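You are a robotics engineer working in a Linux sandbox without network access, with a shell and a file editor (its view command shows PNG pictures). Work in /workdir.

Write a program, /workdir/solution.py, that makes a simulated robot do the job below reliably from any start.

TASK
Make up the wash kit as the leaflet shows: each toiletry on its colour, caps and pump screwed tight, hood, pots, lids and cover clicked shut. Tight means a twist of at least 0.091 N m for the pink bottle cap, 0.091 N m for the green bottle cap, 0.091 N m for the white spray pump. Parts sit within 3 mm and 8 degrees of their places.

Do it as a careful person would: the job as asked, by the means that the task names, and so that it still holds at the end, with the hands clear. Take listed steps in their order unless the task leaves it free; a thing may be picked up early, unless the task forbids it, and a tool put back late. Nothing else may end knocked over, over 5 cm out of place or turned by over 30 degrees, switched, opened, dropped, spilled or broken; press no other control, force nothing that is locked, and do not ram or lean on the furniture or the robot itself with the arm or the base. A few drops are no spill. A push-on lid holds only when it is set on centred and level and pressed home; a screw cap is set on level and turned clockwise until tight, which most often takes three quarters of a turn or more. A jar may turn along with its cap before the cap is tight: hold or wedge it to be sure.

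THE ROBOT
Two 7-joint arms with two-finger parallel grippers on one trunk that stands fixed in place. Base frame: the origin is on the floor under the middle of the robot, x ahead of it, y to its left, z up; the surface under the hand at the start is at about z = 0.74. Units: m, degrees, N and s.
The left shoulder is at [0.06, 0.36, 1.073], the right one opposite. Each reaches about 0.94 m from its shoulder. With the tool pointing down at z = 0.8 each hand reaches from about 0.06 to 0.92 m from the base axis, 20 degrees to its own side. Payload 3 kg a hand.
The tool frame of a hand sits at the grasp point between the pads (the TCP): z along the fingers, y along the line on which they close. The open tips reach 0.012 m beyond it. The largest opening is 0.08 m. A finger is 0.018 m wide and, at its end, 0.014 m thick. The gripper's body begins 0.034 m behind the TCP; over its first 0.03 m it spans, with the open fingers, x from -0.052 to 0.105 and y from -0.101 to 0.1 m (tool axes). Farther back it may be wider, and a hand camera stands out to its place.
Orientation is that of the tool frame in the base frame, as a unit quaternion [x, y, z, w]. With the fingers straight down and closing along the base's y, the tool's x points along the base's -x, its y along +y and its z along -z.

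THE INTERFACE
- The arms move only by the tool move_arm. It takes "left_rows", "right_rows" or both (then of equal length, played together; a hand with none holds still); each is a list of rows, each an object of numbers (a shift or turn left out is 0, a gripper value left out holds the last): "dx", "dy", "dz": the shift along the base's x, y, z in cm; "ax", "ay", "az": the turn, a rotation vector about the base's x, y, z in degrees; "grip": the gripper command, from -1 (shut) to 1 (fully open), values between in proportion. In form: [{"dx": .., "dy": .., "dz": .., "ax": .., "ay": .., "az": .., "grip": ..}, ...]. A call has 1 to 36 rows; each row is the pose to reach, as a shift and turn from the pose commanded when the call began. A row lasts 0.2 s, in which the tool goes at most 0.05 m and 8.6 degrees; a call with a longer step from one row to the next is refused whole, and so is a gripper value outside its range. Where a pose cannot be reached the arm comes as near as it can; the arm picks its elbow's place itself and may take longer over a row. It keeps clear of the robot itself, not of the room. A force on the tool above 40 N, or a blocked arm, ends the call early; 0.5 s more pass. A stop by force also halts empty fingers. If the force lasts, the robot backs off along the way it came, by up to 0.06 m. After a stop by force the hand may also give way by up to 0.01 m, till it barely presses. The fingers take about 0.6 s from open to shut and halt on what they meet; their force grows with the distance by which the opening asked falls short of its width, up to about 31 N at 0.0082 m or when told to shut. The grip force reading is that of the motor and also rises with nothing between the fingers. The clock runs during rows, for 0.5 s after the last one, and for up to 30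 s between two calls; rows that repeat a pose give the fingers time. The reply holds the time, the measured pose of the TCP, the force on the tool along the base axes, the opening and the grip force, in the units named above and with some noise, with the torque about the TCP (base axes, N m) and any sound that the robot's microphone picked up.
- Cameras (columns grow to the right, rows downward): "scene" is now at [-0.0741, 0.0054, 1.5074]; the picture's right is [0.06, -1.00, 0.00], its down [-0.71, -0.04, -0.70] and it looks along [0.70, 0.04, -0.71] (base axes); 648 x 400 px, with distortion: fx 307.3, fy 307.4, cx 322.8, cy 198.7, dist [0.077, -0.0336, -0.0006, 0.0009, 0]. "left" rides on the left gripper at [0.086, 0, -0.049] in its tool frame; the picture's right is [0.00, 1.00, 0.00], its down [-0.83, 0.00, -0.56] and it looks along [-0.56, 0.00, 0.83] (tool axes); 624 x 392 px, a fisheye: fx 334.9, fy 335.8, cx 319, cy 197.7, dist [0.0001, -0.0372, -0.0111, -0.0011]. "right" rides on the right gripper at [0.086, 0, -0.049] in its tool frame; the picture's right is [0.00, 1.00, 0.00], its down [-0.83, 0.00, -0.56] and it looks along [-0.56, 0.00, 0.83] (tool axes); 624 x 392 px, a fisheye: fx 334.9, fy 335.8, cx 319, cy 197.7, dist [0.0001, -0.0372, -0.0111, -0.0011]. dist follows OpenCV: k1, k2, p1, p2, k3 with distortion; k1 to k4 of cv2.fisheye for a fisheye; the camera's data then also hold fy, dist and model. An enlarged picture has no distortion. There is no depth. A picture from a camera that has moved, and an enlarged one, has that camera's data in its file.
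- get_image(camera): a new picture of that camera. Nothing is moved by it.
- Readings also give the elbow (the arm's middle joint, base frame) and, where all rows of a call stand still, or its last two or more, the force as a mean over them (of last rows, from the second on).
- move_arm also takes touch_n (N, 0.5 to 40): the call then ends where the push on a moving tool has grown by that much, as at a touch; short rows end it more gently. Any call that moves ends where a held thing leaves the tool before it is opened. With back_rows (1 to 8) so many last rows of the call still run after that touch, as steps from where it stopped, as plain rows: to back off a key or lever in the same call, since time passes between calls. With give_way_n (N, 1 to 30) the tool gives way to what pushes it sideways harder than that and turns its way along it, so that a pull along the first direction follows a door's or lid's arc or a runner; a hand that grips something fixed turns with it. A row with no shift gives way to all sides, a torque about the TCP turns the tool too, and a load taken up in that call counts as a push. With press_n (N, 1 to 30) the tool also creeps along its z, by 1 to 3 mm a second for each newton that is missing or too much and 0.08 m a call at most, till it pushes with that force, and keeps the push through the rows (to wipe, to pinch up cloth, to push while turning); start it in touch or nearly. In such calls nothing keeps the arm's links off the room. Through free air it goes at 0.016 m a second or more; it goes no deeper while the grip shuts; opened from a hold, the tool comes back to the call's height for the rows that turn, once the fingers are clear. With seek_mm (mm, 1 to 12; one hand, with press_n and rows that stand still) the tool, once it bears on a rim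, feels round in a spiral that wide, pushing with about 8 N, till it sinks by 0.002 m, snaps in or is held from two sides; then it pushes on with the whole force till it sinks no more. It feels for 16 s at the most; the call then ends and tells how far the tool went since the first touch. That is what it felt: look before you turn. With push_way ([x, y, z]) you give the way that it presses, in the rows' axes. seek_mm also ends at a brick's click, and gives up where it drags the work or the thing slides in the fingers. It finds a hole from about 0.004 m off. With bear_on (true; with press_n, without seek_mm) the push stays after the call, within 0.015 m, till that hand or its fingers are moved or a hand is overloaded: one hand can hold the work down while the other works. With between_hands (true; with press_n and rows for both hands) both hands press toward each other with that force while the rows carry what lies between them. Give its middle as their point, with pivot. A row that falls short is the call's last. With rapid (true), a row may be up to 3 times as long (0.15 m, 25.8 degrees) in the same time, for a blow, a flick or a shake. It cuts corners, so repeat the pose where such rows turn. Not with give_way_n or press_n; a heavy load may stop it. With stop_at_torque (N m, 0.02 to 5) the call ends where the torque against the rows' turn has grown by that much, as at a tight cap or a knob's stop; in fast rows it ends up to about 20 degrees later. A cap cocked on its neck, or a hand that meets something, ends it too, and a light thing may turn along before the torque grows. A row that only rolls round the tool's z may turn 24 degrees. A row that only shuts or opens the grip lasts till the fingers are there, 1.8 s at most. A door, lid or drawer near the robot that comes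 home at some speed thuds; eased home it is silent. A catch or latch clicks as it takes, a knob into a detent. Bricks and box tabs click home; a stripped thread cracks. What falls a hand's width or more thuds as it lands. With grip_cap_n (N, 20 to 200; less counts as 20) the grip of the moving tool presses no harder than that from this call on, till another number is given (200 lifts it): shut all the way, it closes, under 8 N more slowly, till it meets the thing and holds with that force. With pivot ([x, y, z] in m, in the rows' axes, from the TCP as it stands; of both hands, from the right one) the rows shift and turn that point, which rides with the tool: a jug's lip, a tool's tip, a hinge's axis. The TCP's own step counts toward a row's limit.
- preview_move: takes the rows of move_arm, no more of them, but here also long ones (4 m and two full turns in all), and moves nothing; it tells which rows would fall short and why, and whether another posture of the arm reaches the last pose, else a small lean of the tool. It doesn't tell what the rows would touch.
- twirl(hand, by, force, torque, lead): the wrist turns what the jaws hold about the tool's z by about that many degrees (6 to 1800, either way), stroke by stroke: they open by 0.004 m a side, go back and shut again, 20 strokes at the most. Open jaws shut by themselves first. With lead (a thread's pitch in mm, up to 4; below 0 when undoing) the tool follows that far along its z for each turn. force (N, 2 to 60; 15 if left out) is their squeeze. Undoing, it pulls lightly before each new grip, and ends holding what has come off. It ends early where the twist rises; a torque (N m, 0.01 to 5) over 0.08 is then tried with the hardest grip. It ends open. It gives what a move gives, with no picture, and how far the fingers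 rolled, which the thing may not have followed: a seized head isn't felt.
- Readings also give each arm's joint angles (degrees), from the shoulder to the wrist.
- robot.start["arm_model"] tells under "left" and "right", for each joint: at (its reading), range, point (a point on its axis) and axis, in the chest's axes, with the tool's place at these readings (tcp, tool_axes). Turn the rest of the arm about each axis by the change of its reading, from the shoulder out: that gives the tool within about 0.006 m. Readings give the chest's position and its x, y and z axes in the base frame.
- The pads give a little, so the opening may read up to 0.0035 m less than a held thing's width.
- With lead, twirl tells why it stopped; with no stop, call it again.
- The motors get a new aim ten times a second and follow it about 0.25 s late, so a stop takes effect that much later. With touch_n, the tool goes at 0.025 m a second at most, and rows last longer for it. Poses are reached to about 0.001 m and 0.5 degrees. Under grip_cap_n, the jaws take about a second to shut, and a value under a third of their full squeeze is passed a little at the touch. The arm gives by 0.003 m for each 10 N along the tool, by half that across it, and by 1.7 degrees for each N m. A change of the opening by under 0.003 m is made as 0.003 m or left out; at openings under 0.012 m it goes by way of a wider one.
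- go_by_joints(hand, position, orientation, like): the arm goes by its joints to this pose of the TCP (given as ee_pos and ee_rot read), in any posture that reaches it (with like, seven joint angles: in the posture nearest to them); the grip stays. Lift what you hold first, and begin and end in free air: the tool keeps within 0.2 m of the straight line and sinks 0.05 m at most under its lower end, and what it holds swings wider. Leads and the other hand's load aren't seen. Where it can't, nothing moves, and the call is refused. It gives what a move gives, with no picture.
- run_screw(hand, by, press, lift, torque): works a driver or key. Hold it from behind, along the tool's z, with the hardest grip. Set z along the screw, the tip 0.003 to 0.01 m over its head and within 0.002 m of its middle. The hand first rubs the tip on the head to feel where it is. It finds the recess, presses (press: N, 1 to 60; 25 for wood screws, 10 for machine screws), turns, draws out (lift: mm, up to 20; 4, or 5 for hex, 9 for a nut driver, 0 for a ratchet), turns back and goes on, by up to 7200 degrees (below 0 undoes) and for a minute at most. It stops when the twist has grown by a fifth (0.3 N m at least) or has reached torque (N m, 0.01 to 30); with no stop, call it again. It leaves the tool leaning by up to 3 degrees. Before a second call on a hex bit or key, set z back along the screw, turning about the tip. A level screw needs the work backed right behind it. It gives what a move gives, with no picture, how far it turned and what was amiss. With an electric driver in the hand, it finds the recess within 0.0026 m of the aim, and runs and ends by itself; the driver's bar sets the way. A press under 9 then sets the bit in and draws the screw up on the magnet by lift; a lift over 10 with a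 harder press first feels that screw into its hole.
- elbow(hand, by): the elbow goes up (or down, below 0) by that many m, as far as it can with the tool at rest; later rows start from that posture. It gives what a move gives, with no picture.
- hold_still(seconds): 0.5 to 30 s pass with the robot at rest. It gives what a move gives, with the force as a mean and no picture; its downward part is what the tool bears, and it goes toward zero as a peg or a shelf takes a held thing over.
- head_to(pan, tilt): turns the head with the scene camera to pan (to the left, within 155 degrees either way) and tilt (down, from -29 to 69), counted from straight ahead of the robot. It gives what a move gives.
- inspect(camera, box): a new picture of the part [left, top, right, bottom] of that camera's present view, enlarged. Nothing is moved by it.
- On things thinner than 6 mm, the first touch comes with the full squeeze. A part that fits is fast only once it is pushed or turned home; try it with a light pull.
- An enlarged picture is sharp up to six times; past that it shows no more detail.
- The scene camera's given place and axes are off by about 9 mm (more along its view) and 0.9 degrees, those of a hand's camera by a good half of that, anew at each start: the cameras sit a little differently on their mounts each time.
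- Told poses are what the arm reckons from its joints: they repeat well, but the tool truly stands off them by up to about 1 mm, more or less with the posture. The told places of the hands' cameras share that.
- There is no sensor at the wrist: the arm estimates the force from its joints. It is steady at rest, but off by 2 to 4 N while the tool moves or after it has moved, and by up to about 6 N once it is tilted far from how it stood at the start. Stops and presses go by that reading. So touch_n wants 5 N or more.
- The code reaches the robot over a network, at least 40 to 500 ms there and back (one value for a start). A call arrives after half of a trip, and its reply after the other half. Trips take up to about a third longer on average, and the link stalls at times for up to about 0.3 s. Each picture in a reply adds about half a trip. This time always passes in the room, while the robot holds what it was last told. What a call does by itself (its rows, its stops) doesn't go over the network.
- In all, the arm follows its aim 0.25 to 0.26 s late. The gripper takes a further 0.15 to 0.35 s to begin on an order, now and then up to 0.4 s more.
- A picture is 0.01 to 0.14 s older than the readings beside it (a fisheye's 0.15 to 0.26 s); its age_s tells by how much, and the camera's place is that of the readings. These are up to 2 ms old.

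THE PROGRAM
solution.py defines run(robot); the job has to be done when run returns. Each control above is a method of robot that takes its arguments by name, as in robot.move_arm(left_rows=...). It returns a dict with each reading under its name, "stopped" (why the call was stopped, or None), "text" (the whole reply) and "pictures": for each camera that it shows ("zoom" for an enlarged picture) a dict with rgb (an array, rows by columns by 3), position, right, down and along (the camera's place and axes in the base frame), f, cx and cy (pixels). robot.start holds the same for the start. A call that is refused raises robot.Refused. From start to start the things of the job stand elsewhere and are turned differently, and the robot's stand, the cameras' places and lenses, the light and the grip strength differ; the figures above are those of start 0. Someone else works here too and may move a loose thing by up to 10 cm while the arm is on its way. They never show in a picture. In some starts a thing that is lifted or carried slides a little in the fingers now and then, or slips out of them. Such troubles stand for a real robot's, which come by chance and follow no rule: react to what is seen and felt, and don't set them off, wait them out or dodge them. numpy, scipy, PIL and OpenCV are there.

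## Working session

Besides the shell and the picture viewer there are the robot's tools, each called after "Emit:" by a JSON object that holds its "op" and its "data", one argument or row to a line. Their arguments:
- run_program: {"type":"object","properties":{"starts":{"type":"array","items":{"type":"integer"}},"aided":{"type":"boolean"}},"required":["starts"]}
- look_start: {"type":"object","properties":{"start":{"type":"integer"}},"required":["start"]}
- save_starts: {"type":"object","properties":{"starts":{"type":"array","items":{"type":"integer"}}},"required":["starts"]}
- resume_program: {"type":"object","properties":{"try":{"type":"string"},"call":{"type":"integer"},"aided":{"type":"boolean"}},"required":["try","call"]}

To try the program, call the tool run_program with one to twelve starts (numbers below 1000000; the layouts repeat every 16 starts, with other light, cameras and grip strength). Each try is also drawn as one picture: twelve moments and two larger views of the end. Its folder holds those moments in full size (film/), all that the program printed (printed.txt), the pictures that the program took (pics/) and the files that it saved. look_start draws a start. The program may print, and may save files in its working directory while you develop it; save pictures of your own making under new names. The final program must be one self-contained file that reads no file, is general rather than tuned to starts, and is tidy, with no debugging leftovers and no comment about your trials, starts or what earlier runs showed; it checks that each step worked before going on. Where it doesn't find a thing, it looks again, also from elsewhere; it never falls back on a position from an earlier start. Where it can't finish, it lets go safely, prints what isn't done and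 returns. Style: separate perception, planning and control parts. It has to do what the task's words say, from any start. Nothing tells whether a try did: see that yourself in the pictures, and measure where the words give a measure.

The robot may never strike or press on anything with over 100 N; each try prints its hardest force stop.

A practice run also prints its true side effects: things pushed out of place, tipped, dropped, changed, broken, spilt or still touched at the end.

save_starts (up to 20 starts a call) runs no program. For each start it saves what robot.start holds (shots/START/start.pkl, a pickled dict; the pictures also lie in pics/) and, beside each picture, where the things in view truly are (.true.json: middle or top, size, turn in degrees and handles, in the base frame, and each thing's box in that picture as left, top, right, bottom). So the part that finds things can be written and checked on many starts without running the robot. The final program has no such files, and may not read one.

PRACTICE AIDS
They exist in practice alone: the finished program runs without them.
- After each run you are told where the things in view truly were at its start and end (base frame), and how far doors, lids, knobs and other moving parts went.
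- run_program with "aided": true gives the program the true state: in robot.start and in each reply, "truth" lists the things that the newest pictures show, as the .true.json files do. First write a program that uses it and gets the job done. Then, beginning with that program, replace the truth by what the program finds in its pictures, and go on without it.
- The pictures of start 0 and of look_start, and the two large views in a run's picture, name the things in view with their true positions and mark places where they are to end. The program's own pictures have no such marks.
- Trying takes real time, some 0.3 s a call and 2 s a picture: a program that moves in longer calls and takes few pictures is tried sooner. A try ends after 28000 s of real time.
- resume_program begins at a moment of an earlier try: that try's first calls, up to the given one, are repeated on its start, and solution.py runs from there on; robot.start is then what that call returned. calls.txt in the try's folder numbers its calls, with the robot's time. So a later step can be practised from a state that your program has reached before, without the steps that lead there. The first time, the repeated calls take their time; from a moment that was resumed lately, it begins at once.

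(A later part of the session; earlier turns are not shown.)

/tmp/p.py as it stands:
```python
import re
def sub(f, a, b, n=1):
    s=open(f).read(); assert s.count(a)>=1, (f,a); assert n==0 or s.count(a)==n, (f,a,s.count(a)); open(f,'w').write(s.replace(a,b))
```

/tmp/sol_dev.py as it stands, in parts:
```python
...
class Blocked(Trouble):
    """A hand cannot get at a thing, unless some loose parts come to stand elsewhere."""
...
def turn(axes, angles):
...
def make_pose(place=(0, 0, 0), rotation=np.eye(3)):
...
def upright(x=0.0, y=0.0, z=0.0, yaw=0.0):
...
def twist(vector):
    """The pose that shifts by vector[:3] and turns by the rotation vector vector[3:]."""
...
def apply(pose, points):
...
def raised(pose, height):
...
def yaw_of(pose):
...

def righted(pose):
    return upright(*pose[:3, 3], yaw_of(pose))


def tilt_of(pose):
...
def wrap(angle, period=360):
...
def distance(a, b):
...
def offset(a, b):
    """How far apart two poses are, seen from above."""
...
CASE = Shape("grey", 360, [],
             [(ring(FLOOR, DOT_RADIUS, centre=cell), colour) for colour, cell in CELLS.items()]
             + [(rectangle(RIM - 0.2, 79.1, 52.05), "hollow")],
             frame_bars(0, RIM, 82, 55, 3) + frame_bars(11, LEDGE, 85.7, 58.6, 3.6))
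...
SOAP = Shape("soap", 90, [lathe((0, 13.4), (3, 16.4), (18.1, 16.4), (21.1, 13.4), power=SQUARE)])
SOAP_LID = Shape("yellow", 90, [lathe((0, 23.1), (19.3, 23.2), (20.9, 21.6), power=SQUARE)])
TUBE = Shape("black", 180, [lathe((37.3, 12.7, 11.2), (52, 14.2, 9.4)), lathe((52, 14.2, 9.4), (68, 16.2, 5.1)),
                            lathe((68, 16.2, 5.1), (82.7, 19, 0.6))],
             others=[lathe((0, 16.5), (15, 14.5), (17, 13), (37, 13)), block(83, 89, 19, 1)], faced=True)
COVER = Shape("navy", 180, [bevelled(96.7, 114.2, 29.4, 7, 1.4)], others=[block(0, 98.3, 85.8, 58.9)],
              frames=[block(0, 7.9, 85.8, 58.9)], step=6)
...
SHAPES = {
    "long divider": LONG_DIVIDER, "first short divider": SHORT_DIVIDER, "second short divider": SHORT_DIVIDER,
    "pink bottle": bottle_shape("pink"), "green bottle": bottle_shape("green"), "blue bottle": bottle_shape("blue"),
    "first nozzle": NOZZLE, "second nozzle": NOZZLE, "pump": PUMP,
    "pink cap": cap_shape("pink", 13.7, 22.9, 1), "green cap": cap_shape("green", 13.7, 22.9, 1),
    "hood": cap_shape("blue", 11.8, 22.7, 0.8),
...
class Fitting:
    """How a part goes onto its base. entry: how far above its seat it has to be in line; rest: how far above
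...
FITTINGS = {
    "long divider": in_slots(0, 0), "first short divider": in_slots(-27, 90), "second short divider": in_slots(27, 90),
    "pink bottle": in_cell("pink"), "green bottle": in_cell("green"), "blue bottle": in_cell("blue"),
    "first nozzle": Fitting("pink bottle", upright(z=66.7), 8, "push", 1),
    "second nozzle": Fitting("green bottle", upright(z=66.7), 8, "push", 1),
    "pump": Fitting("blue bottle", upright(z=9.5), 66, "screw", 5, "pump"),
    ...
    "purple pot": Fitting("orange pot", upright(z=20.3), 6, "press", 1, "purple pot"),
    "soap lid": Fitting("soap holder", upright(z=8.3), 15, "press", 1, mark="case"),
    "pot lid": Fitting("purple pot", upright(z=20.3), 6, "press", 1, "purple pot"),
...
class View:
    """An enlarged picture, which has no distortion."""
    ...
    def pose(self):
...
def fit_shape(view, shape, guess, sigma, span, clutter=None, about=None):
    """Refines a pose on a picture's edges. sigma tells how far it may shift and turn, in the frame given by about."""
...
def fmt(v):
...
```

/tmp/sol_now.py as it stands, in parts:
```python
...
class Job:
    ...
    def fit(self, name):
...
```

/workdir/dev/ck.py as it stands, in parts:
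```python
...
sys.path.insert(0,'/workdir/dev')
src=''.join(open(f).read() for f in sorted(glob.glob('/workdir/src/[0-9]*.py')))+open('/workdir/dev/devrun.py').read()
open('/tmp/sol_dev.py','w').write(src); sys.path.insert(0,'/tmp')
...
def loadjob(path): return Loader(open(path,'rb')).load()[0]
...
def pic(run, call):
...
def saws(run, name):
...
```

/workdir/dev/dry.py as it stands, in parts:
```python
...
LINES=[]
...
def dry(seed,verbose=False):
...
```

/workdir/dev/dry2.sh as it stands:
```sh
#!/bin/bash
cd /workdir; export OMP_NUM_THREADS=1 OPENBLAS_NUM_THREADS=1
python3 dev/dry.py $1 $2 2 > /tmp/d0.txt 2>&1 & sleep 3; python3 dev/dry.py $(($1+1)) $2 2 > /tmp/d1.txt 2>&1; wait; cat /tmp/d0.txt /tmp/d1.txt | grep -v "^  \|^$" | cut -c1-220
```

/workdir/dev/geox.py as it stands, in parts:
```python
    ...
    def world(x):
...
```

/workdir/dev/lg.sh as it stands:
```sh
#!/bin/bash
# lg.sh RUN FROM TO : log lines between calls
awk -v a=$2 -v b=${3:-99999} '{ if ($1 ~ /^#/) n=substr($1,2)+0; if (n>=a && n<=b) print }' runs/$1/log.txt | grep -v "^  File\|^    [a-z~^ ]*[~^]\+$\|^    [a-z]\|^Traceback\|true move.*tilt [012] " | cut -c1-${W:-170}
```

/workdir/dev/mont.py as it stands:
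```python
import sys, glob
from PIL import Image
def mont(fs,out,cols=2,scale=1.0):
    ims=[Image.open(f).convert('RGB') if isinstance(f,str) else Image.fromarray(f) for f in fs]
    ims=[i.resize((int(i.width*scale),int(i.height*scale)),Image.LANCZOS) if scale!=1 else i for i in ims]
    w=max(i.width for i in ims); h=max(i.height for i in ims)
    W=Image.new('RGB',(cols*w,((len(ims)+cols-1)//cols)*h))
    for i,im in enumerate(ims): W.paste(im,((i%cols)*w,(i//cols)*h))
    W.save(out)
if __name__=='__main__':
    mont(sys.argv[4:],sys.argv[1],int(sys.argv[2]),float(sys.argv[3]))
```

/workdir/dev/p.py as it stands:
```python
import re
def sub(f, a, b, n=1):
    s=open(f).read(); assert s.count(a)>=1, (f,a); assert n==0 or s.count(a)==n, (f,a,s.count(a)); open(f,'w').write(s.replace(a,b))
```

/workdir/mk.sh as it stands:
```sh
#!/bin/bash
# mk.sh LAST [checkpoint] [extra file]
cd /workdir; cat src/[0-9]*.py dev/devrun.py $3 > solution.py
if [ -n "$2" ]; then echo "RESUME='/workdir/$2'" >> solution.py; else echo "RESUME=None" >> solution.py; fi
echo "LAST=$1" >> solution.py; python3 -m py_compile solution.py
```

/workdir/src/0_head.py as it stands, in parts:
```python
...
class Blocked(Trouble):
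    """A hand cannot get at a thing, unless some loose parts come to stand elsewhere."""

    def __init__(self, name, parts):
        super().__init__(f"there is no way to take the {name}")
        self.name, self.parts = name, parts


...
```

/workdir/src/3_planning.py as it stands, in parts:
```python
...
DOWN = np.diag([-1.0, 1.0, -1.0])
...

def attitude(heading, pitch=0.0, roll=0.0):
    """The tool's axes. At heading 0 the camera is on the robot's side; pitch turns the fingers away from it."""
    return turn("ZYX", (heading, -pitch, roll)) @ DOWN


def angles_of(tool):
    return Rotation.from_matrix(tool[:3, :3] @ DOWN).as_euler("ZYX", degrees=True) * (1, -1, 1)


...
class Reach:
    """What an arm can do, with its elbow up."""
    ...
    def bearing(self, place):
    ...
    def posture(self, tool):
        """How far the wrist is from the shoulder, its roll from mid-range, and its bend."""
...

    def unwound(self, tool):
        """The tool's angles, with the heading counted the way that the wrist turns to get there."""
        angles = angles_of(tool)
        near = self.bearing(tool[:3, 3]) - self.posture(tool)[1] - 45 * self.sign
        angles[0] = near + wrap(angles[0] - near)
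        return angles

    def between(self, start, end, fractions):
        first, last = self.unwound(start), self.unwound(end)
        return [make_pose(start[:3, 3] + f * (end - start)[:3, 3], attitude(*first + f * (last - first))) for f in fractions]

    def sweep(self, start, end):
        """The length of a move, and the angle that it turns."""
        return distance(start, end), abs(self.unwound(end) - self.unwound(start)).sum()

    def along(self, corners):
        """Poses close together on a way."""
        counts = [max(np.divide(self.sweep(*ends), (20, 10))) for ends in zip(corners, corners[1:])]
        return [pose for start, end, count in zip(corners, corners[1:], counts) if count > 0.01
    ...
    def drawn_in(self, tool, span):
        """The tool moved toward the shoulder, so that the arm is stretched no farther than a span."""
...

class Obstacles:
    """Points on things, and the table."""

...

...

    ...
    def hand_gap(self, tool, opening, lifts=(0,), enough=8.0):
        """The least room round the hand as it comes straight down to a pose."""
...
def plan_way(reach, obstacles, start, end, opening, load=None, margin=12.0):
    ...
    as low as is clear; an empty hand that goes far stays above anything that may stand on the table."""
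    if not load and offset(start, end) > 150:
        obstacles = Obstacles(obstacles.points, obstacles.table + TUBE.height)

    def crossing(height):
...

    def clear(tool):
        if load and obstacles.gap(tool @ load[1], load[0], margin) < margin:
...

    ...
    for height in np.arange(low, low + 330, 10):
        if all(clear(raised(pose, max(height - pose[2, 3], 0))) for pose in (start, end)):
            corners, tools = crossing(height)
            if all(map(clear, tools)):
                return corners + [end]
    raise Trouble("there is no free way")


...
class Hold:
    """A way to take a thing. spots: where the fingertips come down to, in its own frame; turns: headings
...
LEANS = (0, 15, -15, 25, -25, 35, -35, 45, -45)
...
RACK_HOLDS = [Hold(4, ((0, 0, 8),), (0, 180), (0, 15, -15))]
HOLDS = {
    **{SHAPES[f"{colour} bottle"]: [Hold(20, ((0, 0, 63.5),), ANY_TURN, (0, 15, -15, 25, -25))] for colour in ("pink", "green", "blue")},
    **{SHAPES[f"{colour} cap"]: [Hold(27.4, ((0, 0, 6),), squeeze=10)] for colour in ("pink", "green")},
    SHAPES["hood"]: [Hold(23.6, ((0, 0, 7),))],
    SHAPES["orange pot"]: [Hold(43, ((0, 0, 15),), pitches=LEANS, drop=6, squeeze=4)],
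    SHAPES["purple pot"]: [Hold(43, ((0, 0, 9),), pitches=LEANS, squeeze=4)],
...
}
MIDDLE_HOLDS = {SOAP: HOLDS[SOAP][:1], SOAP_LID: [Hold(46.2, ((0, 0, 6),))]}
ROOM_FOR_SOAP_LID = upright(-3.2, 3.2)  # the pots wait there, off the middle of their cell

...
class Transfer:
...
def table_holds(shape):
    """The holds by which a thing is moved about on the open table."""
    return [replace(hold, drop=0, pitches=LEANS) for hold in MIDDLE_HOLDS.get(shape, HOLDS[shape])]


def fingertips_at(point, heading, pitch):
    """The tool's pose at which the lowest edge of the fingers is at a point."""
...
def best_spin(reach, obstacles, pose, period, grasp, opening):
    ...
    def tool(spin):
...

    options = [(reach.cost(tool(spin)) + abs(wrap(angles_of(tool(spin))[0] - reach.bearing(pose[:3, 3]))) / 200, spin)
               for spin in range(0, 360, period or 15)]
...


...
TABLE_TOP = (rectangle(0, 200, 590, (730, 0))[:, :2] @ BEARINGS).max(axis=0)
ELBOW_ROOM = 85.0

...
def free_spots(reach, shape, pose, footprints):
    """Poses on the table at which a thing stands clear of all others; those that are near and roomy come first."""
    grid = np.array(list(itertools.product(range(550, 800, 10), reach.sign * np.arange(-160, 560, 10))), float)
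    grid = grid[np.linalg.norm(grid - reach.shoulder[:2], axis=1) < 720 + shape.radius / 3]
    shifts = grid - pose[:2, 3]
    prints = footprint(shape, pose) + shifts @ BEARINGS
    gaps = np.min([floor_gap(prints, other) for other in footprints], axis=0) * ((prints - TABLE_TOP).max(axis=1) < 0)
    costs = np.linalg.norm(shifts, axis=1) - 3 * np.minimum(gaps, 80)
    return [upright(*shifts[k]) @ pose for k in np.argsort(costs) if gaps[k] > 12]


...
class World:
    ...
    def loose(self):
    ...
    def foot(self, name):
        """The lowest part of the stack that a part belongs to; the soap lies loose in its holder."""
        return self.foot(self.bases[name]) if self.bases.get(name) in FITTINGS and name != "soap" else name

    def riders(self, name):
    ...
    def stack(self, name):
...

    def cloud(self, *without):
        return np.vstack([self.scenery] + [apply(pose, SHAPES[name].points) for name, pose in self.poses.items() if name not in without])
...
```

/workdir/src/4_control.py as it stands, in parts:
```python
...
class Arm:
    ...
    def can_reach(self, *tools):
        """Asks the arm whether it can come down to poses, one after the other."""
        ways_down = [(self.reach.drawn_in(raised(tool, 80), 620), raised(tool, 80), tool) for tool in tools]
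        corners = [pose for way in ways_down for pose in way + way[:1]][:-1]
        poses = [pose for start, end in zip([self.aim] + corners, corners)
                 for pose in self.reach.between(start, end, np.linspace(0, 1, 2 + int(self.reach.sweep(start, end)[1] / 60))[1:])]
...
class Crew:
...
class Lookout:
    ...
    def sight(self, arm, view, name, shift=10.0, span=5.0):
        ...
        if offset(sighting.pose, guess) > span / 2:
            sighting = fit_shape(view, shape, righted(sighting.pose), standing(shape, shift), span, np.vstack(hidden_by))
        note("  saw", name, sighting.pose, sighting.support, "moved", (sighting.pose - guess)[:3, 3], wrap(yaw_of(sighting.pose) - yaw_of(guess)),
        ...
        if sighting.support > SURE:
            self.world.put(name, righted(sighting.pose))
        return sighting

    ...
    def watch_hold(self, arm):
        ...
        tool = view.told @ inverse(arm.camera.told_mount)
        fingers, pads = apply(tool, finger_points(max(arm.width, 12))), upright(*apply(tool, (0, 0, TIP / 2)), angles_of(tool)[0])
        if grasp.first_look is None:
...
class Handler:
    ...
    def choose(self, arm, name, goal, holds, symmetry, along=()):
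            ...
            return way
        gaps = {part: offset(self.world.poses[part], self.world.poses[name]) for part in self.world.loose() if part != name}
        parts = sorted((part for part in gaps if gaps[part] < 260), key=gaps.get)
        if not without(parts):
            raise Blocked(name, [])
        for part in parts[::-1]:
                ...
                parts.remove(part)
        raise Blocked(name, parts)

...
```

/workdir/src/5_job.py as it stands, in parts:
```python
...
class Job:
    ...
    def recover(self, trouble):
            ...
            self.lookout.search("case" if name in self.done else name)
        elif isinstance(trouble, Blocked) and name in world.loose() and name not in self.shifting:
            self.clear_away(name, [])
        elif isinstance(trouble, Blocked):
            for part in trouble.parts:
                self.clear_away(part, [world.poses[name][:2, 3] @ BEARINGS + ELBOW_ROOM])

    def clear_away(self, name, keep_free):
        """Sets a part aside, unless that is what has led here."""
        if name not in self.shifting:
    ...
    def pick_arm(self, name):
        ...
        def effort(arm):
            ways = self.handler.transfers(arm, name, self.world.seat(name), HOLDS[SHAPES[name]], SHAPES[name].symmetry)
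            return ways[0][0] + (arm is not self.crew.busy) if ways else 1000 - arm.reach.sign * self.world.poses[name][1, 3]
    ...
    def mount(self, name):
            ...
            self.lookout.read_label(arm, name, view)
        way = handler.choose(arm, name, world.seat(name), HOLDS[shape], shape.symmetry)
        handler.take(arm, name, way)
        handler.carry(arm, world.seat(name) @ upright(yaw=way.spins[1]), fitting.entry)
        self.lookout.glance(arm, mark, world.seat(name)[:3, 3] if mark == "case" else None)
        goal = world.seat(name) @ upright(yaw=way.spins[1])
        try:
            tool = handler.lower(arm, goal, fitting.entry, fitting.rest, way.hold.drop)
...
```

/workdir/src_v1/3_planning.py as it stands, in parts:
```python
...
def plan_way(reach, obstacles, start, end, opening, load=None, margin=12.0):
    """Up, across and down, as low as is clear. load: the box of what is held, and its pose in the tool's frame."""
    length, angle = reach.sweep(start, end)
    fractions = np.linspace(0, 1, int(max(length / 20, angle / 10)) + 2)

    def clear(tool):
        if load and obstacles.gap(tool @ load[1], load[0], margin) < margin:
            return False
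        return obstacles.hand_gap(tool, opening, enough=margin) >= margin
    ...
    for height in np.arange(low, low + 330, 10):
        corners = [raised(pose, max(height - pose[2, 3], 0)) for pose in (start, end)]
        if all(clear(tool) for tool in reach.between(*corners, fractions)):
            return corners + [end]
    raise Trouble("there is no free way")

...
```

```bash
cd /workdir && cat > /tmp/t6.py <<'E'
import sys; sys.path.insert(0,'/workdir/dev')
from dry import *
def why(job,name,holds,sym,side,along=()):
    w=job.world; arm=getattr(job.crew,side)
    ob=job.crew.obstacles(arm,*w.stack(name),*along); print(name,fmt(w.poses[name]),'dist %.0f'%np.linalg.norm(w.poses[name][:2,3]-arm.reach.shoulder[:2]), 'bearing %.0f'%arm.reach.bearing(w.poses[name][:3,3]))
    for hold in holds:
      for turn_ in hold.turns[:2]:
        for p in hold.pitches:
            g=fingertips_at(np.array(hold.spots[0]),turn_,p); out=[]
            for spin in range(0,360,sym or 30):
                t=w.poses[name]@upright(yaw=spin)@g; po=arm.reach.posture(t); op=hold.width+hold.play
                if po[0]>735: continue
                gap=ob.hand_gap(t,op,(0,12,25,40,60,85)); who=''
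                if gap<0.5:
                    who=[n for n in w.poses if n!=name and Obstacles(apply(w.poses[n],SHAPES[n].points),0).hand_gap(t,op,(0,12,25,40,60,85))<0.5]
                    if Obstacles(w.scenery,0).hand_gap(t,op,(0,12,25,40,60,85))<0.5: who.append('leaflet')
                out.append('%d:(%.0f %.0f %.0f g%.1f %s)'%(angles_of(t)[0],*po,gap,who))
            if out: print('  ',hold.width,p,' '.join(out))
j=dry(3); why(j,'cover',table_holds(COVER),180,'right')
j=dry(12); why(j,'soap lid',table_holds(SOAP_LID),90,'right')
j=dry(17); why(j,'soap lid',table_holds(SOAP_LID),90,'right')
j=dry(28); why(j,'second short divider',RACK_HOLDS,360,'left',j.world.riders('rack')); print([l for l in LINES if 'aside' in l or 'arrange' in l])
E
OMP_NUM_THREADS=1 python3 /tmp/t6.py
```

```text
3 FAIL ['cover'] Blocked('there is no way to take the cover') 17s moved [] ['B cover', 'B cover', 'B cover', 'B cover']
cover (951.2 -262.9 740.0 y-119.8) dist 897 bearing 6
   58 35 -29:(728 99 47 g8.0 )
   58 -35 150:(728 -81 47 g8.0 )
   58 45 -29:(715 115 37 g8.0 )
   58 -45 150:(715 -65 37 g8.0 )
12 FAIL ['soap lid'] Trouble('there is no free spot for the cover') 15s moved [] ['B soap lid', 'B soap lid', 'TROUBLE there is no free spot for the cover', 'TROUBLE there is no free spot for the cover', 'TROUBLE there is no free spot for the cover']
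soap lid (855.3 -134.6 740.0 y-85.1) dist 827 bearing 16
   46.2 15 4:(702 59 41 g-8.5 ['cover'])
   46.2 -15 -175:(702 -121 41 g-8.5 ['cover'])
   46.2 25 4:(681 66 23 g-11.9 ['cover'])
   46.2 -25 -175:(681 -114 23 g-11.9 ['cover'])
   46.2 35 4:(668 85 9 g-15.7 ['cover'])
   46.2 -35 -175:(668 -95 9 g-15.7 ['cover'])
   46.2 45 4:(660 160 8 g-23.7 ['cover'])
   46.2 -45 -175:(660 -20 8 g-18.3 ['cover'])
17 FAIL ['soap lid'] Blocked('there is no way to take the soap lid') 15s moved [] ['B soap lid', 'B soap lid', 'B soap lid', 'B soap lid']
soap lid (893.2 -106.9 740.0 y-115.3) dist 871 bearing 17
   46.2 35 -25:(725 112 45 g-3.6 []) 64:(732 -28 49 g-3.6 [])
   46.2 -35 -115:(732 152 49 g8.0 ) 154:(725 -68 45 g8.0 )
   46.2 45 -25:(717 128 38 g-23.7 []) 64:(723 -39 46 g-23.7 ['cover'])
   46.2 -45 -115:(723 141 46 g-1.4 ['cover']) 154:(717 -52 38 g8.0 )
28 FAIL [] Blocked('there is no way to take the second short divider') 2s moved ['blue bottle', 'blue bottle', 'blue bottle', 'blue bottle'] ['B second short divider', 'B second short divider', 'B second short divider', 'B second short divider', 'B second short divider']
second short divider (823.8 311.0 748.0 y-82.9) dist 765 bearing -4
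   4 0 -82:(684 34 54 g8.0 )
   4 15 -82:(678 49 51 g8.0 )
   4 -15 -82:(697 23 62 g8.0 )
   4 0 97:(684 -146 54 g8.0 )
   4 15 97:(697 -157 62 g8.0 )
   4 -15 97:(678 -131 51 g8.0 )
['arrange: case (738.7 -26.6 740.0 y-86.9) -> (670.0 0.0 740.0 y-90.0) rack pull 60.00', 'set aside blue bottle (693.8 290.6 740.0 y-85.1) (680.0 280.0 740.0 y-85.1)', 'set aside blue bottle (680.0 280.0 740.0 y-85.1) (680.0 280.0 740.0 y-85.1)', 'set aside blue bottle (680.0 280.0 740.0 y-85.1) (680.0 280.0 740.0 y-85.1)', 'set aside blue bottle (680.0 280.0 740.0 y-85.1) (680.0 280.0 740.0 y-85.1)']
```

```bash
cd /workdir && cat > /tmp/e3.py <<'E'
import sys; sys.path.insert(0,'dev')
from p import sub
H,P,V,L,C,J=['src/'+n+'.py' for n in ('0_head','1_parts','2_perception','3_planning','4_control','5_job')]
sub(H,'''    """A hand cannot get at a thing, unless some loose parts come to stand elsewhere."""

    def __init__(self, name, parts):
        super().__init__(f"there is no way to take the {name}")
        self.name, self.parts = name, parts
''','''    """A hand cannot move a thing, unless some loose parts keep off the room that it needs."""

    def __init__(self, name, parts=(), room=()):
        super().__init__(f"there is no way to take the {name}")
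        self.name, self.parts, self.room = name, parts, room
''')
sub(L,'''MIDDLE_HOLDS = {SOAP: HOLDS[SOAP][:1], SOAP_LID: [Hold(46.2, ((0, 0, 6),))]}
''','''TABLE_HOLDS = {  # what may stand far off can also be taken across its corners
    SOAP: [Hold(32.8, ((0, 0, 8),), pitches=LEANS)],
    SOAP_LID: [Hold(46.2, ((0, 0, 6),), pitches=LEANS), Hold(57, ((0, 0, 6),), (45,), LEANS, risk=3)],
    COVER: HOLDS[COVER] + [Hold(59, ((0, 0, 100.5),), (77, 90, 103), LEANS + (55, -55), squeeze=10, risk=3)],
}
''')
sub(L,'''    return [replace(hold, drop=0, pitches=LEANS) for hold in MIDDLE_HOLDS.get(shape, HOLDS[shape])]''',
'''    return TABLE_HOLDS.get(shape) or [replace(hold, drop=0, pitches=LEANS) for hold in HOLDS[shape]]''')
sub(L,'''ELBOW_ROOM = 85.0''','''HAND_ROOM = 100.0''')
sub(L,'''range(550, 800, 10), reach.sign * np.arange(-160, 560, 10))), float)
    grid = grid[np.linalg.norm(grid - reach.shoulder[:2], axis=1) < 720 + shape.radius / 3]
    shifts = grid - pose[:2, 3]
''','''range(550, 860, 10), reach.sign * np.arange(-160, 560, 10))), float)
    shifts, stretch = grid - pose[:2, 3], np.maximum(np.linalg.norm(grid - reach.shoulder[:2], axis=1) - 700, 0)
''')
sub(L,'''    costs = np.linalg.norm(shifts, axis=1) - 3 * np.minimum(gaps, 80)
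    return [upright(*shifts[k]) @ pose for k in np.argsort(costs) if gaps[k] > 12]''','''    costs = np.linalg.norm(shifts, axis=1) - 3 * np.minimum(gaps, 80) + 4 * stretch
    return [upright(*shifts[k]) @ pose for k in np.argsort(costs) if gaps[k] > 12 and stretch[k] < 90]''')
sub(C,'''        gaps = {part: offset(self.world.poses[part], self.world.poses[name]) for part in self.world.loose() if part != name}
''','''        ends = self.world.poses[name], goal
        gaps = {part: min(offset(self.world.poses[part], end) for end in ends) for part in self.world.loose() if part != name}
''')
sub(C,'''raise Blocked(name, [])''','''raise Blocked(name)''')
sub(C,'''        raise Blocked(name, parts)''','''        raise Blocked(name, parts, [end[:2, 3] @ BEARINGS + HAND_ROOM for end in ends])''')
sub(J,'''        elif isinstance(trouble, Blocked) and name in world.loose() and name not in self.shifting:
            self.clear_away(name, [])
        elif isinstance(trouble, Blocked):
            for part in trouble.parts:
                self.clear_away(part, [world.poses[name][:2, 3] @ BEARINGS + ELBOW_ROOM])
''','''        elif isinstance(trouble, Blocked):
            if name in set(world.loose()) - self.shifting and ("cover" in trouble.parts or not trouble.parts):
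                return self.clear_away(name, [])
            for part in trouble.parts:
                self.clear_away(part, trouble.room)
''')
E
python3 /tmp/e3.py; dev/dry2.sh 0 54
```

```text
0 ok 17s moved [] []
2 ok 17s moved [] []
4 ok 17s moved ['orange pot'] []
6 ok 20s moved ['soap lid'] ['B soap lid']
8 ok 25s moved ['pink bottle', 'green bottle', 'cover', 'soap lid'] ['B soap lid', 'B soap lid']
10 ok 19s moved ['pink bottle'] []
12 ok 22s moved ['soap lid'] ['B soap lid']
14 ok 17s moved ['green bottle'] []
16 ok 17s moved ['blue bottle'] ['B second short divider', 'REACH (578.6 247.4 852.6 y-5.0) 378 170 7']
18 ok 17s moved ['purple pot'] []
20 ok 17s moved ['green bottle'] []
22 ok 17s moved ['green bottle'] ['B second short divider']
24 ok 18s moved ['orange pot'] []
26 ok 17s moved [] []
28 ok 24s moved ['blue bottle', 'cover', 'soap lid'] ['B second short divider', 'B soap lid', 'B soap lid']
30 ok 20s moved ['blue bottle'] ['B second short divider']
32 ok 17s moved [] []
34 ok 21s moved ['green cap'] []
36 ok 19s moved ['blue bottle'] ['B second short divider']
38 ok 18s moved [] []
40 ok 18s moved [] []
42 ok 18s moved [] []
44 ok 17s moved [] []
46 ok 18s moved ['pink bottle'] []
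48 ok 21s moved ['orange pot'] []
50 ok 18s moved [] []
52 ok 22s moved ['purple pot', 'soap lid'] ['B soap lid', 'REACH (757.7 -92.4 871.6 y93.0) 723 -15 81']
1 ok 17s moved ['blue bottle'] []
3 ok 17s moved ['cover'] ['B cover']
5 ok 19s moved ['pink bottle', 'green cap'] []
7 ok 16s moved ['green bottle'] []
9 ok 18s moved [] []
11 ok 17s moved ['blue bottle'] ['B second short divider']
13 ok 18s moved ['green bottle'] ['B second short divider']
15 ok 17s moved [] []
17 ok 20s moved ['soap lid'] ['B soap lid', 'REACH (800.3 -135.2 826.8 y-124.3) 636 162 31', 'REACH (804.1 -134.1 826.8 y-152.0) 612 -175 9', 'REACH (863.9 -116.0 826.8 y85.9) 807 -13 88', 'REACH (752.5 -162.0 841.8 y64.
19 ok 22s moved ['pink bottle', 'soap lid'] ['B soap lid']
21 ok 16s moved ['green bottle'] ['B second short divider']
23 ok 19s moved ['pink bottle'] []
25 ok 17s moved [] []
27 ok 17s moved ['blue bottle'] ['B second short divider']
29 ok 18s moved [] []
31 ok 24s moved ['pink bottle', 'green bottle', 'soap lid'] ['B second short divider', 'B soap lid']
33 ok 19s moved ['pink bottle', 'green bottle'] ['B second short divider']
35 ok 18s moved ['green bottle'] ['B second short divider']
37 ok 23s moved ['orange pot', 'green bottle'] ['B second short divider']
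39 ok 22s moved ['pink bottle', 'soap lid'] ['B soap lid']
41 ok 19s moved ['green cap'] []
43 ok 18s moved ['green bottle'] ['B second short divider']
45 ok 18s moved ['blue bottle'] ['B second short divider']
47 ok 22s moved ['green cap', 'soap lid'] ['B soap lid', 'REACH (763.3 -194.7 871.6 y73.3) 728 -6 74']
49 ok 19s moved ['green cap'] []
51 ok 17s moved [] []
53 ok 17s moved [] []
```

```bash
cd /workdir && cat > /tmp/e4.py <<'E'
import sys; sys.path.insert(0,'dev')
from p import sub
H,P,V,L,C,J=['src/'+n+'.py' for n in ('0_head','1_parts','2_perception','3_planning','4_control','5_job')]
a=open(L).read(); i=a.index('    def unwound(self'); k=a.index('class Obstacles')
a=a[:i]+'''    def unwound(self, tool):
        """The tool's heading, counted the way that the wrist turns to get there, and its lean about x and y."""
        near = self.bearing(tool[:3, 3]) - self.posture(tool)[1] - 45 * self.sign
        lean = np.array([tool[1, 2], -tool[0, 2]]) / np.sinc(np.arccos(min(1, -tool[2, 2])) / np.pi)
        return np.r_[near + wrap(heading_of(tool) - near), np.degrees(lean)]

    def between(self, start, end, fractions):
        first, last = self.unwound(start), self.unwound(end)
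        steps = [(start[:3, 3] + f * (end - start)[:3, 3], first + f * (last - first)) for f in fractions]
        return [twist((*place, *lean, 0)) @ make_pose(rotation=attitude(heading)) for place, (heading, *lean) in steps]

    def sweep(self, start, end):
        """The length of a move, and the angle that it turns."""
        turned = self.unwound(end) - self.unwound(start)
        return distance(start, end), abs(turned[0]) + np.linalg.norm(turned[1:])


'''+a[k:]
i=a.index('    if not load and offset(start, end) > 150'); k=a.index('    def clear(tool):')
a=a[:i]+'''    length, angle = reach.sweep(start, end)
    if not load and offset(start, end) > 150:
        obstacles = Obstacles(obstacles.points, obstacles.table + TUBE.height)
    fractions = np.linspace(0, 1, int(max(length / 20, angle / 10)) + 2)

'''+a[k:]
open(L,'w').write(a)
sub(L,'''        if all(clear(raised(pose, max(height - pose[2, 3], 0))) for pose in (start, end)):
            corners, tools = crossing(height)
            if all(map(clear, tools)):
                return corners + [end]
''','''        corners = [raised(pose, max(height - pose[2, 3], 0)) for pose in (start, end)]
        if all(map(clear, corners)) and all(map(clear, reach.between(*corners, fractions))):
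            return corners + [end]
''')
sub(L,'''def attitude(heading, pitch=0.0, roll=0.0):''','''def attitude(heading, pitch=0.0):''')
sub(L,'''    return turn("ZYX", (heading, -pitch, roll)) @ DOWN''','''    return turn("ZY", (heading, -pitch)) @ DOWN''')
sub(L,'''def angles_of(tool):
    return Rotation.from_matrix(tool[:3, :3] @ DOWN).as_euler("ZYX", degrees=True) * (1, -1, 1)
''','''def heading_of(tool):
    return yaw_of(tool[:3, :3] @ DOWN)
''')
sub(L,'angles_of(tool(spin))[0]','heading_of(tool(spin))')
sub(C,'angles_of(tool)[0]','heading_of(tool)')
sub(C,'''        ways_down = [(self.reach.drawn_in(raised(tool, 80), 620), raised(tool, 80), tool) for tool in tools]
        corners = [pose for way in ways_down for pose in way + way[:1]][:-1]
''','''        corners = [raised(tool, lift) for tool in tools for lift in (80, 0, 80)]
''')
open('dev/devrun.py','a').write('''def angles_of(tool):
    return Rotation.from_matrix(tool[:3, :3] @ DOWN).as_euler("ZYX", degrees=True) * (1, -1, 1)
''')
E
python3 /tmp/e4.py; cat > /tmp/t7.py <<'E'
import sys; sys.path.insert(0,'/workdir/dev')
from dry import *
r=Reach(-1)
a=make_pose((700,-100,800),attitude(40,35)); b=make_pose((600,-200,830),attitude(-60,-20))@twist((0,0,0,3,0,0))
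p=r.between(a,b,[0,1]); print(abs(p[0]-a).max(),abs(p[1]-b).max())
for s in (16,17,47,52): dry(s)
E
OMP_NUM_THREADS=1 python3 /tmp/t7.py
```

```text
1.1939830105316166e-16 3.3306690738754696e-16
16 ok 16s moved ['blue bottle'] ['B second short divider', 'REACH (578.6 247.4 852.6 y-5.0) 378 170 7']
17 ok 17s moved ['soap lid'] ['B soap lid']
47 ok 20s moved ['green cap', 'soap lid'] ['B soap lid']
52 ok 19s moved ['purple pot', 'soap lid'] ['B soap lid']
```

```bash
cd /workdir && grep -h "lies\|rubbed\|touched \[\|pressed\|snap" runs/037_start5/log.txt runs/036_start5/log.txt | cut -c1-150 | head -40; for s in 17 18 26; do echo == $s; grep -h "CHECK soap\|lies\|rubbed\|saw soap (\|saw soap holder" runs/039_start$s/log.txt | cut -c1-150; done; W=150 dev/lg.sh 039_start26 630 668
```

```text
#787   lies soap lid 0.87 (0.3 -2.9 4.2 y1.3) 6.63
#790   touched [0.2 0.5 0.1] | w0.0 f[2.7 -2.4 5.3] 
#791   pressed 8 [-0.4 0.2 -4.1] | w0.0 f[3.8 -2.5 7.7] 
#792   pressed 14 [-0.2 1.0 -4.7] | w0.0 f[3.1 -2.4 13.2] 
#793   pressed 19 [-0.5 1.4 -4.9] | w0.0 f[4.1 -2.7 18.4] 
      #794 heard: snap
#794   pressed 23 [-0.2 1.4 -6.0] | w0.0 f[3.2 -2.7 22.2] 
#816   pressed 8 [-0.4 -0.1 1.1] | w42.5 f[1.6 0.8 8.2] 
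#824   touched [0.3 -0.1 1.2] | w0.0 f[2.1 -0.9 2.5] touch
#825   pressed 8 [0.0 0.1 1.0] | w0.0 f[2.2 -0.8 8.1] 
#826   pressed 14 [0.3 0.5 0.9] | w0.0 f[2.1 -1.6 14.2] 
#827   pressed 19 [0.7 0.4 0.7] | w0.0 f[1.3 -1.4 18.6] 
      #828 heard: snap
#828   pressed 23 [0.3 0.4 -0.0] | w0.0 f[0.9 -1.7 23.8] 
#906   pressed 8 [-0.4 0.1 0.5] | w13.9 f[0.6 -0.8 5.4] 
#907   pressed 14 [-0.4 0.2 0.2] | w13.9 f[1.3 0.2 11.5] 
      #908 heard: snap
#908   pressed 19 [-0.4 -0.2 -0.6] | w13.9 f[1.4 -0.7 16.7] 
== 17
#518   saw soap holder (558.3 181.4 739.1 y-90.4) 1.00 moved [0.4 0.4 0.3] 0.67 ERR [0.3 0.4] -0
#521   saw soap holder (558.1 181.2 739.4 y-90.4) 1.00 moved [-0.2 -0.2 0.6] -0.06 ERR [0.1 0.2] -0
#536   saw soap holder (649.4 2.2 742.9 y-89.6) 0.91 moved [1.3 0.6 0.1] 0.05 ERR [0.4 1.2] 0
#536   CHECK soap holder [-0.6 1.3] 0.05
#579   saw soap (668.2 232.3 739.8 y-95.7) 1.00 moved [0.1 0.2 0.4] 0.65 ERR [-1.8 0.3] 0
#582   saw soap (669.2 232.5 740.0 y-95.7) 1.00 moved [1.0 0.2 0.6] 0.01 ERR [-0.8 0.5] 0
#596   saw soap (648.8 2.7 745.6 y-86.8) 1.00 moved [0.5 0.8 0.2] 3.13 ERR [0.8 0.7] 0
#596   CHECK soap [-0.8 0.5] 3.13
#763   lies soap lid 1.00 (-1.2 1.0 2.1 y-0.7) 5.08
#772   CHECK soap lid [-1.8 1.0] 0.16
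== 18
#477   saw soap holder (572.7 245.7 740.0 y-81.0) 1.00 moved [-0.7 0.9 0.4] 0.46 ERR [-0.3 -1.3] -0
#480   saw soap holder (573.3 246.9 740.3 y-81.2) 1.00 moved [0.7 1.2 0.7] -0.18 ERR [0.3 -0.1] -0
#492   saw soap holder (645.6 2.8 743.7 y-91.0) 0.96 moved [1.0 1.0 0.1] -0.86 ERR [-1.4 0.8] -0
#492   CHECK soap holder [-1.0 1.0] -0.86
#546   saw soap (601.9 344.6 739.4 y-92.2) 1.00 moved [1.5 -0.5 0.0] -0.03 ERR [0.9 -2.4] -0
#549   saw soap (600.7 343.9 739.4 y-92.2) 1.00 moved [-1.2 -0.7 0.0] 0.07 ERR [-0.3 -3.1] -0
#564   saw soap (646.4 1.0 745.6 y-88.2) 1.00 moved [-1.0 0.2 0.2] 3.16 ERR [2.4 -2.0] -0
#564   CHECK soap [-0.2 -1.0] 3.16
#632   lies soap lid 0.79 (1.8 -4.1 7.2 y2.6) 4.50
#641   CHECK soap lid [0.3 -0.9] 4.19
== 26
#496   saw soap holder (595.3 252.4 739.5 y-94.9) 1.00 moved [0.7 0.1 0.2] 0.09 ERR [-0.7 -0.6] 0
#499   saw soap holder (595.3 252.7 739.7 y-94.7) 1.00 moved [0.0 0.3 0.4] 0.15 ERR [-0.7 -0.3] 0
#511   saw soap holder (642.1 -1.0 743.4 y-82.4) 1.00 moved [-2.0 -0.9 0.1] 1.13 ERR [-0.9 -1.0] 1
#511   CHECK soap holder [0.7 -2.1] 1.13
#554   saw soap (611.3 311.4 739.7 y-87.6) 1.00 moved [1.4 0.0 0.4] 0.40 ERR [-0.7 -0.6] 0
#557   saw soap (611.8 311.7 739.6 y-87.7) 1.00 moved [0.6 0.3 0.3] -0.08 ERR [-0.2 -0.3] 0
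#569   saw soap (645.0 -0.5 745.7 y-82.7) 1.00 moved [2.7 0.5 0.4] -0.28 ERR [0.0 -0.5] 0
#569   CHECK soap [-0.1 2.7] -0.28
#762   lies soap lid 0.98 (0.4 1.4 2.3 y-0.0) 0.41
#771   CHECK soap lid [0.6 -1.0] 1.15
#631   over [-0.1 -0.2 0.5] [0.0 0.1 -0.2]
#632   lowered [0.8 0.3 9.6] [0.1 -0.2 0.4] | w45.5 f[1.3 2.9 2.0] touch
#633   urged [0.7 0.3 9.5] | w45.5 f[0.2 2.8 1.2] touch
#640   over [0.2 0.1 0.5] [0.1 0.1 0.1]
#641   lowered [1.1 0.7 9.4] [0.2 -0.3 -0.0] | w45.5 f[0.3 1.1 1.8] touch
#642   urged [1.1 -0.2 9.1] | w45.5 f[-0.7 1.0 1.7] touch
#645   over [-0.2 0.2 0.5] [0.0 -0.2 -0.1]
#646   lowered [0.7 0.6 7.9] [0.1 -0.4 -0.0] | w45.5 f[1.2 0.5 5.6] 
#647   urged [0.9 0.6 7.6] | w45.1 f[1.2 1.9 7.1] 
#649   over [-0.1 0.1 -1.2] [-0.0 0.3 -0.0]
#650   lowered [0.2 -0.0 10.2] [-0.0 0.3 -0.0] | w45.5 f[1.3 -0.4 2.8] touch
#651   urged [0.5 -0.0 10.0] | w45.5 f[1.6 1.0 2.3] touch
#658   over [0.3 -0.7 0.3] [-0.0 0.2 -0.0]
#659   lowered [0.6 0.1 9.4] [0.1 -0.1 -0.1] | w45.5 f[0.2 0.3 0.9] touch
#660   urged [0.4 -0.2 9.2] | w45.5 f[-0.1 0.0 0.2] touch
#664   over [-0.0 -0.2 0.5] [0.1 -0.1 0.2]
#665   lowered [0.7 0.6 9.4] [0.1 -0.1 0.1] | w45.5 f[1.3 1.0 1.0] touch
#666   urged [0.6 0.7 9.4] | w45.5 f[1.6 1.7 1.8] touch
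#667 TROUBLE the soap lid does not go in | w45.5 f[-0.5 0.5 0.7] 
```

```bash
cd /workdir && cat > /tmp/e5.py <<'E'
import sys; sys.path.insert(0,'dev')
from p import sub
H,P,V,L,C,J=['src/'+n+'.py' for n in ('0_head','1_parts','2_perception','3_planning','4_control','5_job')]
sub(L,'''        """The lowest part of the stack that a part belongs to; the soap lies loose in its holder."""
        return self.foot(self.bases[name]) if self.bases.get(name) in FITTINGS and name != "soap" else name
''','''        """The lowest part of the stack that a part belongs to."""
        return self.foot(self.bases[name]) if self.bases.get(name) in FITTINGS else name
''')
sub(L,'''    def cloud(self, *without):''','''    def aim(self, name):
        """Where a part is let down. The soap lid has to pass its cell's rim too, so it goes halfway to that cell's middle."""
        seat = self.seat(name)
        if name != "soap lid":
            return seat
        cell = self.seat("soap holder")
        return upright(*(seat + cell)[:2, 3] / 2, seat[2, 3], yaw_of(seat + cell))

    def cloud(self, *without):''')
sub(P,'''Fitting("soap holder", upright(z=8.3), 15, "press", 1, mark="case")''','''Fitting("soap holder", upright(z=8.3), 15, "press", 7, mark="case")''')
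sub(J,'''        way = handler.choose(arm, name, world.seat(name), HOLDS[shape], shape.symmetry)
        handler.take(arm, name, way)
        handler.carry(arm, world.seat(name) @ upright(yaw=way.spins[1]), fitting.entry)
''','''        way = handler.choose(arm, name, world.aim(name), HOLDS[shape], shape.symmetry)
        handler.take(arm, name, way)
        handler.carry(arm, world.aim(name) @ upright(yaw=way.spins[1]), fitting.entry)
''')
sub(J,'''        goal = world.seat(name) @ upright(yaw=way.spins[1])
''','''        goal = world.aim(name) @ upright(yaw=way.spins[1])
''')
sub(J,'''self.handler.transfers(arm, name, self.world.seat(name), HOLDS''','''self.handler.transfers(arm, name, self.world.aim(name), HOLDS''')
E
python3 /tmp/e5.py; cat > /tmp/t8.py <<'E'
import sys; sys.path.insert(0,'/workdir/dev')
from ck import *
for run in ('039_start22','039_start17','039_start18','039_start26'):
    job=loadjob(f'runs/{run}/ck02.pkl'); arm=job.crew.left
    for call,name,pose,sup in saws('runs/'+run,'divider')[:12]:
        v=View(pic('runs/'+run,call),arm.camera); sh=SHAPES[name]
        clutter=apply(saws('runs/'+run,'case')[-1][2],CASE.points) if pose[2,3]<745 else None
        s=fit_shape(v,sh,pose,standing(sh),5,clutter)
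        print(run,call,name,fmt(pose),sup,'->',fmt(s.pose),'%.2f tilt %.1f'%(s.support,tilt_of(s.pose)),fmt(apply(s.pose,sh.middle)-apply(pose,sh.middle)))
E
OMP_NUM_THREADS=1 python3 /tmp/t8.py
```

```text
039_start22 71 second short divider (781.5 258.4 746.8 y-92.0) 0.91 -> (781.7 258.4 746.5 y-92.0) 0.91 tilt 0.4 [0.2 0.0 -0.3]
039_start22 74 second short divider (782.1 258.5 747.1 y-91.5) 0.95 -> (782.8 259.2 747.2 y-91.8) 1.00 tilt 2.8 [0.3 0.7 0.0]
039_start22 83 long divider (836.0 255.2 746.9 y-92.3) 0.91 -> (836.2 255.2 746.8 y-92.3) 0.91 tilt 0.7 [0.1 0.0 -0.1]
039_start22 86 long divider (835.9 255.4 747.1 y-92.2) 0.96 -> (836.0 255.8 747.1 y-92.2) 0.95 tilt 0.5 [0.0 0.4 -0.0]
039_start22 99 long divider (668.8 -1.3 743.1 y-90.2) 0.93 -> (668.8 -1.3 743.1 y-90.2) 0.93 tilt 0.1 [0.0 -0.0 0.0]
039_start22 103 first short divider (792.1 257.1 746.9 y-92.3) 0.52 -> (794.5 257.2 746.7 y-92.3) 0.90 tilt 7.2 [1.2 0.1 -0.2]
039_start22 105 first short divider (799.5 259.3 747.1 y-92.4) 0.47 -> (799.6 257.5 747.6 y-92.4) 0.95 tilt 19.9 [-3.2 -1.7 -0.0]
039_start22 107 first short divider (795.6 253.2 747.1 y-92.1) 0.48 -> (795.7 253.4 747.2 y-92.1) 0.95 tilt 10.1 [-1.5 0.2 -0.0]
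039_start22 113 first short divider (792.7 257.6 746.9 y-92.3) 0.53 -> (795.0 257.6 746.8 y-92.3) 0.90 tilt 7.2 [1.1 0.0 -0.2]
039_start22 115 first short divider (793.0 257.8 747.0 y-92.4) 0.52 -> (792.9 257.8 746.9 y-92.4) 0.51 tilt 0.3 [-0.0 0.0 -0.1]
039_start22 117 first short divider (792.7 257.3 747.1 y-92.1) 0.48 -> (796.4 256.8 747.3 y-92.1) 0.92 tilt 11.9 [1.8 -0.4 0.0]
039_start22 123 first short divider (792.6 257.4 746.9 y-92.3) 0.55 -> (794.8 257.4 746.9 y-92.3) 0.90 tilt 7.3 [1.0 0.0 -0.1]
039_start17 87 second short divider (814.8 299.9 747.4 y-93.1) 0.9 -> (814.7 299.9 747.4 y-93.0) 0.90 tilt 0.7 [-0.0 0.0 0.0]
039_start17 90 second short divider (815.1 299.7 747.5 y-93.3) 1.0 -> (814.7 299.9 747.6 y-93.2) 1.00 tilt 1.9 [-0.1 0.2 0.1]
039_start17 99 long divider (839.6 299.0 747.5 y-93.1) 0.91 -> (839.6 299.0 747.6 y-93.1) 0.91 tilt 0.4 [-0.1 -0.0 0.1]
039_start17 102 long divider (839.4 299.0 747.6 y-93.0) 1.0 -> (838.9 299.1 747.7 y-93.0) 1.00 tilt 3.2 [0.0 0.0 0.1]
039_start17 114 long divider (669.4 0.5 743.4 y-89.8) 0.95 -> (669.3 -1.7 743.4 y-89.8) 0.94 tilt 0.2 [-0.1 -2.2 0.0]
039_start17 118 first short divider (797.1 301.3 747.5 y-93.2) 0.88 -> (797.1 301.3 747.5 y-93.2) 0.88 tilt 0.2 [0.0 -0.0 -0.0]
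039_start17 121 first short divider (797.2 301.2 747.4 y-93.1) 0.97 -> (797.1 301.2 747.5 y-93.2) 1.00 tilt 2.1 [0.2 -0.1 0.1]
039_start17 135 first short divider (672.0 27.1 743.4 y0.3) 0.94 -> (672.1 28.9 743.4 y0.4) 0.95 tilt 5.5 [0.1 0.9 -0.0]
039_start17 137 second short divider (755.4 303.1 747.6 y-92.8) 0.9 -> (755.3 303.1 747.5 y-92.8) 0.90 tilt 0.6 [0.0 0.0 -0.1]
039_start17 140 second short divider (755.9 303.1 747.5 y-93.1) 1.0 -> (755.6 303.1 747.6 y-92.9) 1.00 tilt 2.1 [0.0 -0.0 0.1]
039_start17 149 second short divider (808.9 300.7 747.4 y-93.0) 0.92 -> (808.9 300.7 747.3 y-93.0) 0.92 tilt 0.6 [0.1 0.0 -0.1]
039_start17 152 second short divider (809.3 300.7 747.4 y-93.0) 0.92 -> (809.1 300.4 747.5 y-92.9) 1.00 tilt 2.0 [0.1 -0.3 0.1]
039_start18 71 second short divider (773.3 290.1 747.2 y-94.6) 0.9 -> (773.3 290.1 747.1 y-94.5) 0.90 tilt 0.5 [0.1 0.0 -0.1]
039_start18 74 second short divider (771.6 290.4 747.5 y-94.7) 0.9 -> (771.4 290.6 747.5 y-94.5) 0.90 tilt 1.3 [0.0 0.2 0.0]
039_start18 83 long divider (844.7 284.3 747.2 y-94.9) 0.91 -> (844.9 284.3 747.0 y-94.9) 0.91 tilt 0.7 [0.1 0.0 -0.2]
039_start18 86 long divider (843.2 283.3 747.5 y-94.7) 0.99 -> (843.0 283.3 747.5 y-94.7) 0.99 tilt 1.2 [-0.0 0.0 -0.0]
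039_start18 98 long divider (669.9 -3.1 743.4 y-89.9) 0.92 -> (669.7 -3.5 743.4 y-89.9) 0.94 tilt 1.2 [0.0 -0.4 0.0]
039_start18 102 first short divider (804.6 287.0 747.1 y-94.7) 0.89 -> (804.7 287.0 746.9 y-94.6) 0.89 tilt 0.1 [0.1 -0.0 -0.2]
039_start18 105 first short divider (802.4 287.0 747.4 y-94.5) 1.0 -> (802.6 286.9 747.4 y-94.4) 0.99 tilt 0.6 [0.1 -0.1 0.0]
039_start18 119 first short divider (672.0 25.1 743.4 y-0.4) 0.91 -> (672.2 24.6 743.4 y-0.3) 0.87 tilt 1.8 [0.2 -0.2 0.0]
039_start18 121 second short divider (764.6 290.5 746.9 y-94.6) 0.9 -> (764.6 290.5 746.8 y-94.6) 0.90 tilt 0.5 [0.1 -0.0 -0.1]
039_start18 124 second short divider (763.2 290.7 747.4 y-94.8) 0.84 -> (762.7 291.0 747.4 y-94.4) 0.90 tilt 2.4 [-0.1 0.3 0.0]
039_start18 133 second short divider (776.6 289.1 746.8 y-94.6) 0.9 -> (776.6 289.1 746.7 y-94.6) 0.90 tilt 0.5 [0.1 0.0 -0.1]
039_start18 136 second short divider (774.6 289.6 747.4 y-95.0) 0.93 -> (774.0 290.0 747.4 y-94.5) 1.00 tilt 2.7 [-0.1 0.3 0.0]
039_start26 86 second short divider (775.3 240.7 747.2 y-93.6) 0.91 -> (775.3 240.6 747.1 y-93.6) 0.91 tilt 0.6 [0.1 -0.1 -0.1]
039_start26 89 second short divider (774.9 240.7 747.3 y-93.4) 0.98 -> (775.1 240.7 747.3 y-93.4) 0.97 tilt 0.6 [0.1 0.0 0.0]
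039_start26 98 long divider (834.9 238.0 747.1 y-93.4) 0.91 -> (835.0 238.0 747.0 y-93.4) 0.91 tilt 0.1 [0.1 -0.0 -0.1]
039_start26 101 long divider (834.9 237.9 747.4 y-93.3) 0.9 -> (834.3 236.9 747.4 y-93.3) 1.00 tilt 3.2 [-0.0 -1.0 -0.1]
039_start26 115 long divider (668.3 -0.8 743.3 y-83.1) 0.93 -> (668.5 -3.1 743.3 y-83.1) 0.92 tilt 0.6 [0.3 -2.3 0.0]
039_start26 119 first short divider (793.9 239.9 747.4 y-93.1) 0.91 -> (793.2 240.0 747.3 y-93.1) 0.91 tilt 3.0 [-0.2 0.0 -0.1]
039_start26 122 first short divider (793.4 240.0 747.3 y-93.1) 0.94 -> (794.4 240.9 747.3 y-93.2) 0.94 tilt 3.0 [0.5 0.9 0.0]
039_start26 138 first short divider (666.9 27.8 743.3 y7.8) 1.0 -> (667.0 28.5 743.3 y6.9) 1.00 tilt 4.2 [0.2 0.0 -0.0]
039_start26 140 second short divider (753.2 241.8 747.2 y-93.1) 0.91 -> (753.2 241.8 747.1 y-93.1) 0.91 tilt 0.3 [0.1 0.0 -0.1]
039_start26 143 second short divider (752.6 241.6 747.3 y-93.0) 0.96 -> (753.5 242.3 747.3 y-93.0) 0.99 tilt 2.6 [0.4 0.7 0.0]
039_start26 152 second short divider (772.7 241.1 747.0 y-93.2) 0.91 -> (772.7 241.1 746.8 y-93.2) 0.91 tilt 0.4 [0.1 0.0 -0.2]
039_start26 155 second short divider (772.6 241.1 747.3 y-92.7) 0.98 -> (773.1 241.2 747.3 y-93.1) 1.00 tilt 2.9 [0.1 0.1 0.0]
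```

```bash
cd /workdir && cat > /tmp/e6.py <<'E'
import sys; sys.path.insert(0,'dev')
from p import sub
H,P,V,L,C,J=['src/'+n+'.py' for n in ('0_head','1_parts','2_perception','3_planning','4_control','5_job')]
sub(H,'''def righted(pose):
    return upright(*pose[:3, 3], yaw_of(pose))
''','''def righted(pose, height=0.0):
    """A pose set upright about the point at a height on its axis."""
    return upright(*apply(pose, (0, 0, height)), yaw_of(pose)) @ upright(z=-height)
''')
sub(C,'''            self.world.put(name, righted(sighting.pose))
        return sighting''','''            self.world.put(name, righted(sighting.pose, shape.middle[2]))
        return sighting''')
sub(C,'''fit_shape(view, shape, righted(sighting.pose), standing''','''fit_shape(view, shape, righted(sighting.pose, shape.middle[2]), standing''')
E
python3 /tmp/e6.py; ./mk.sh 99
```

```text
(no output)
```

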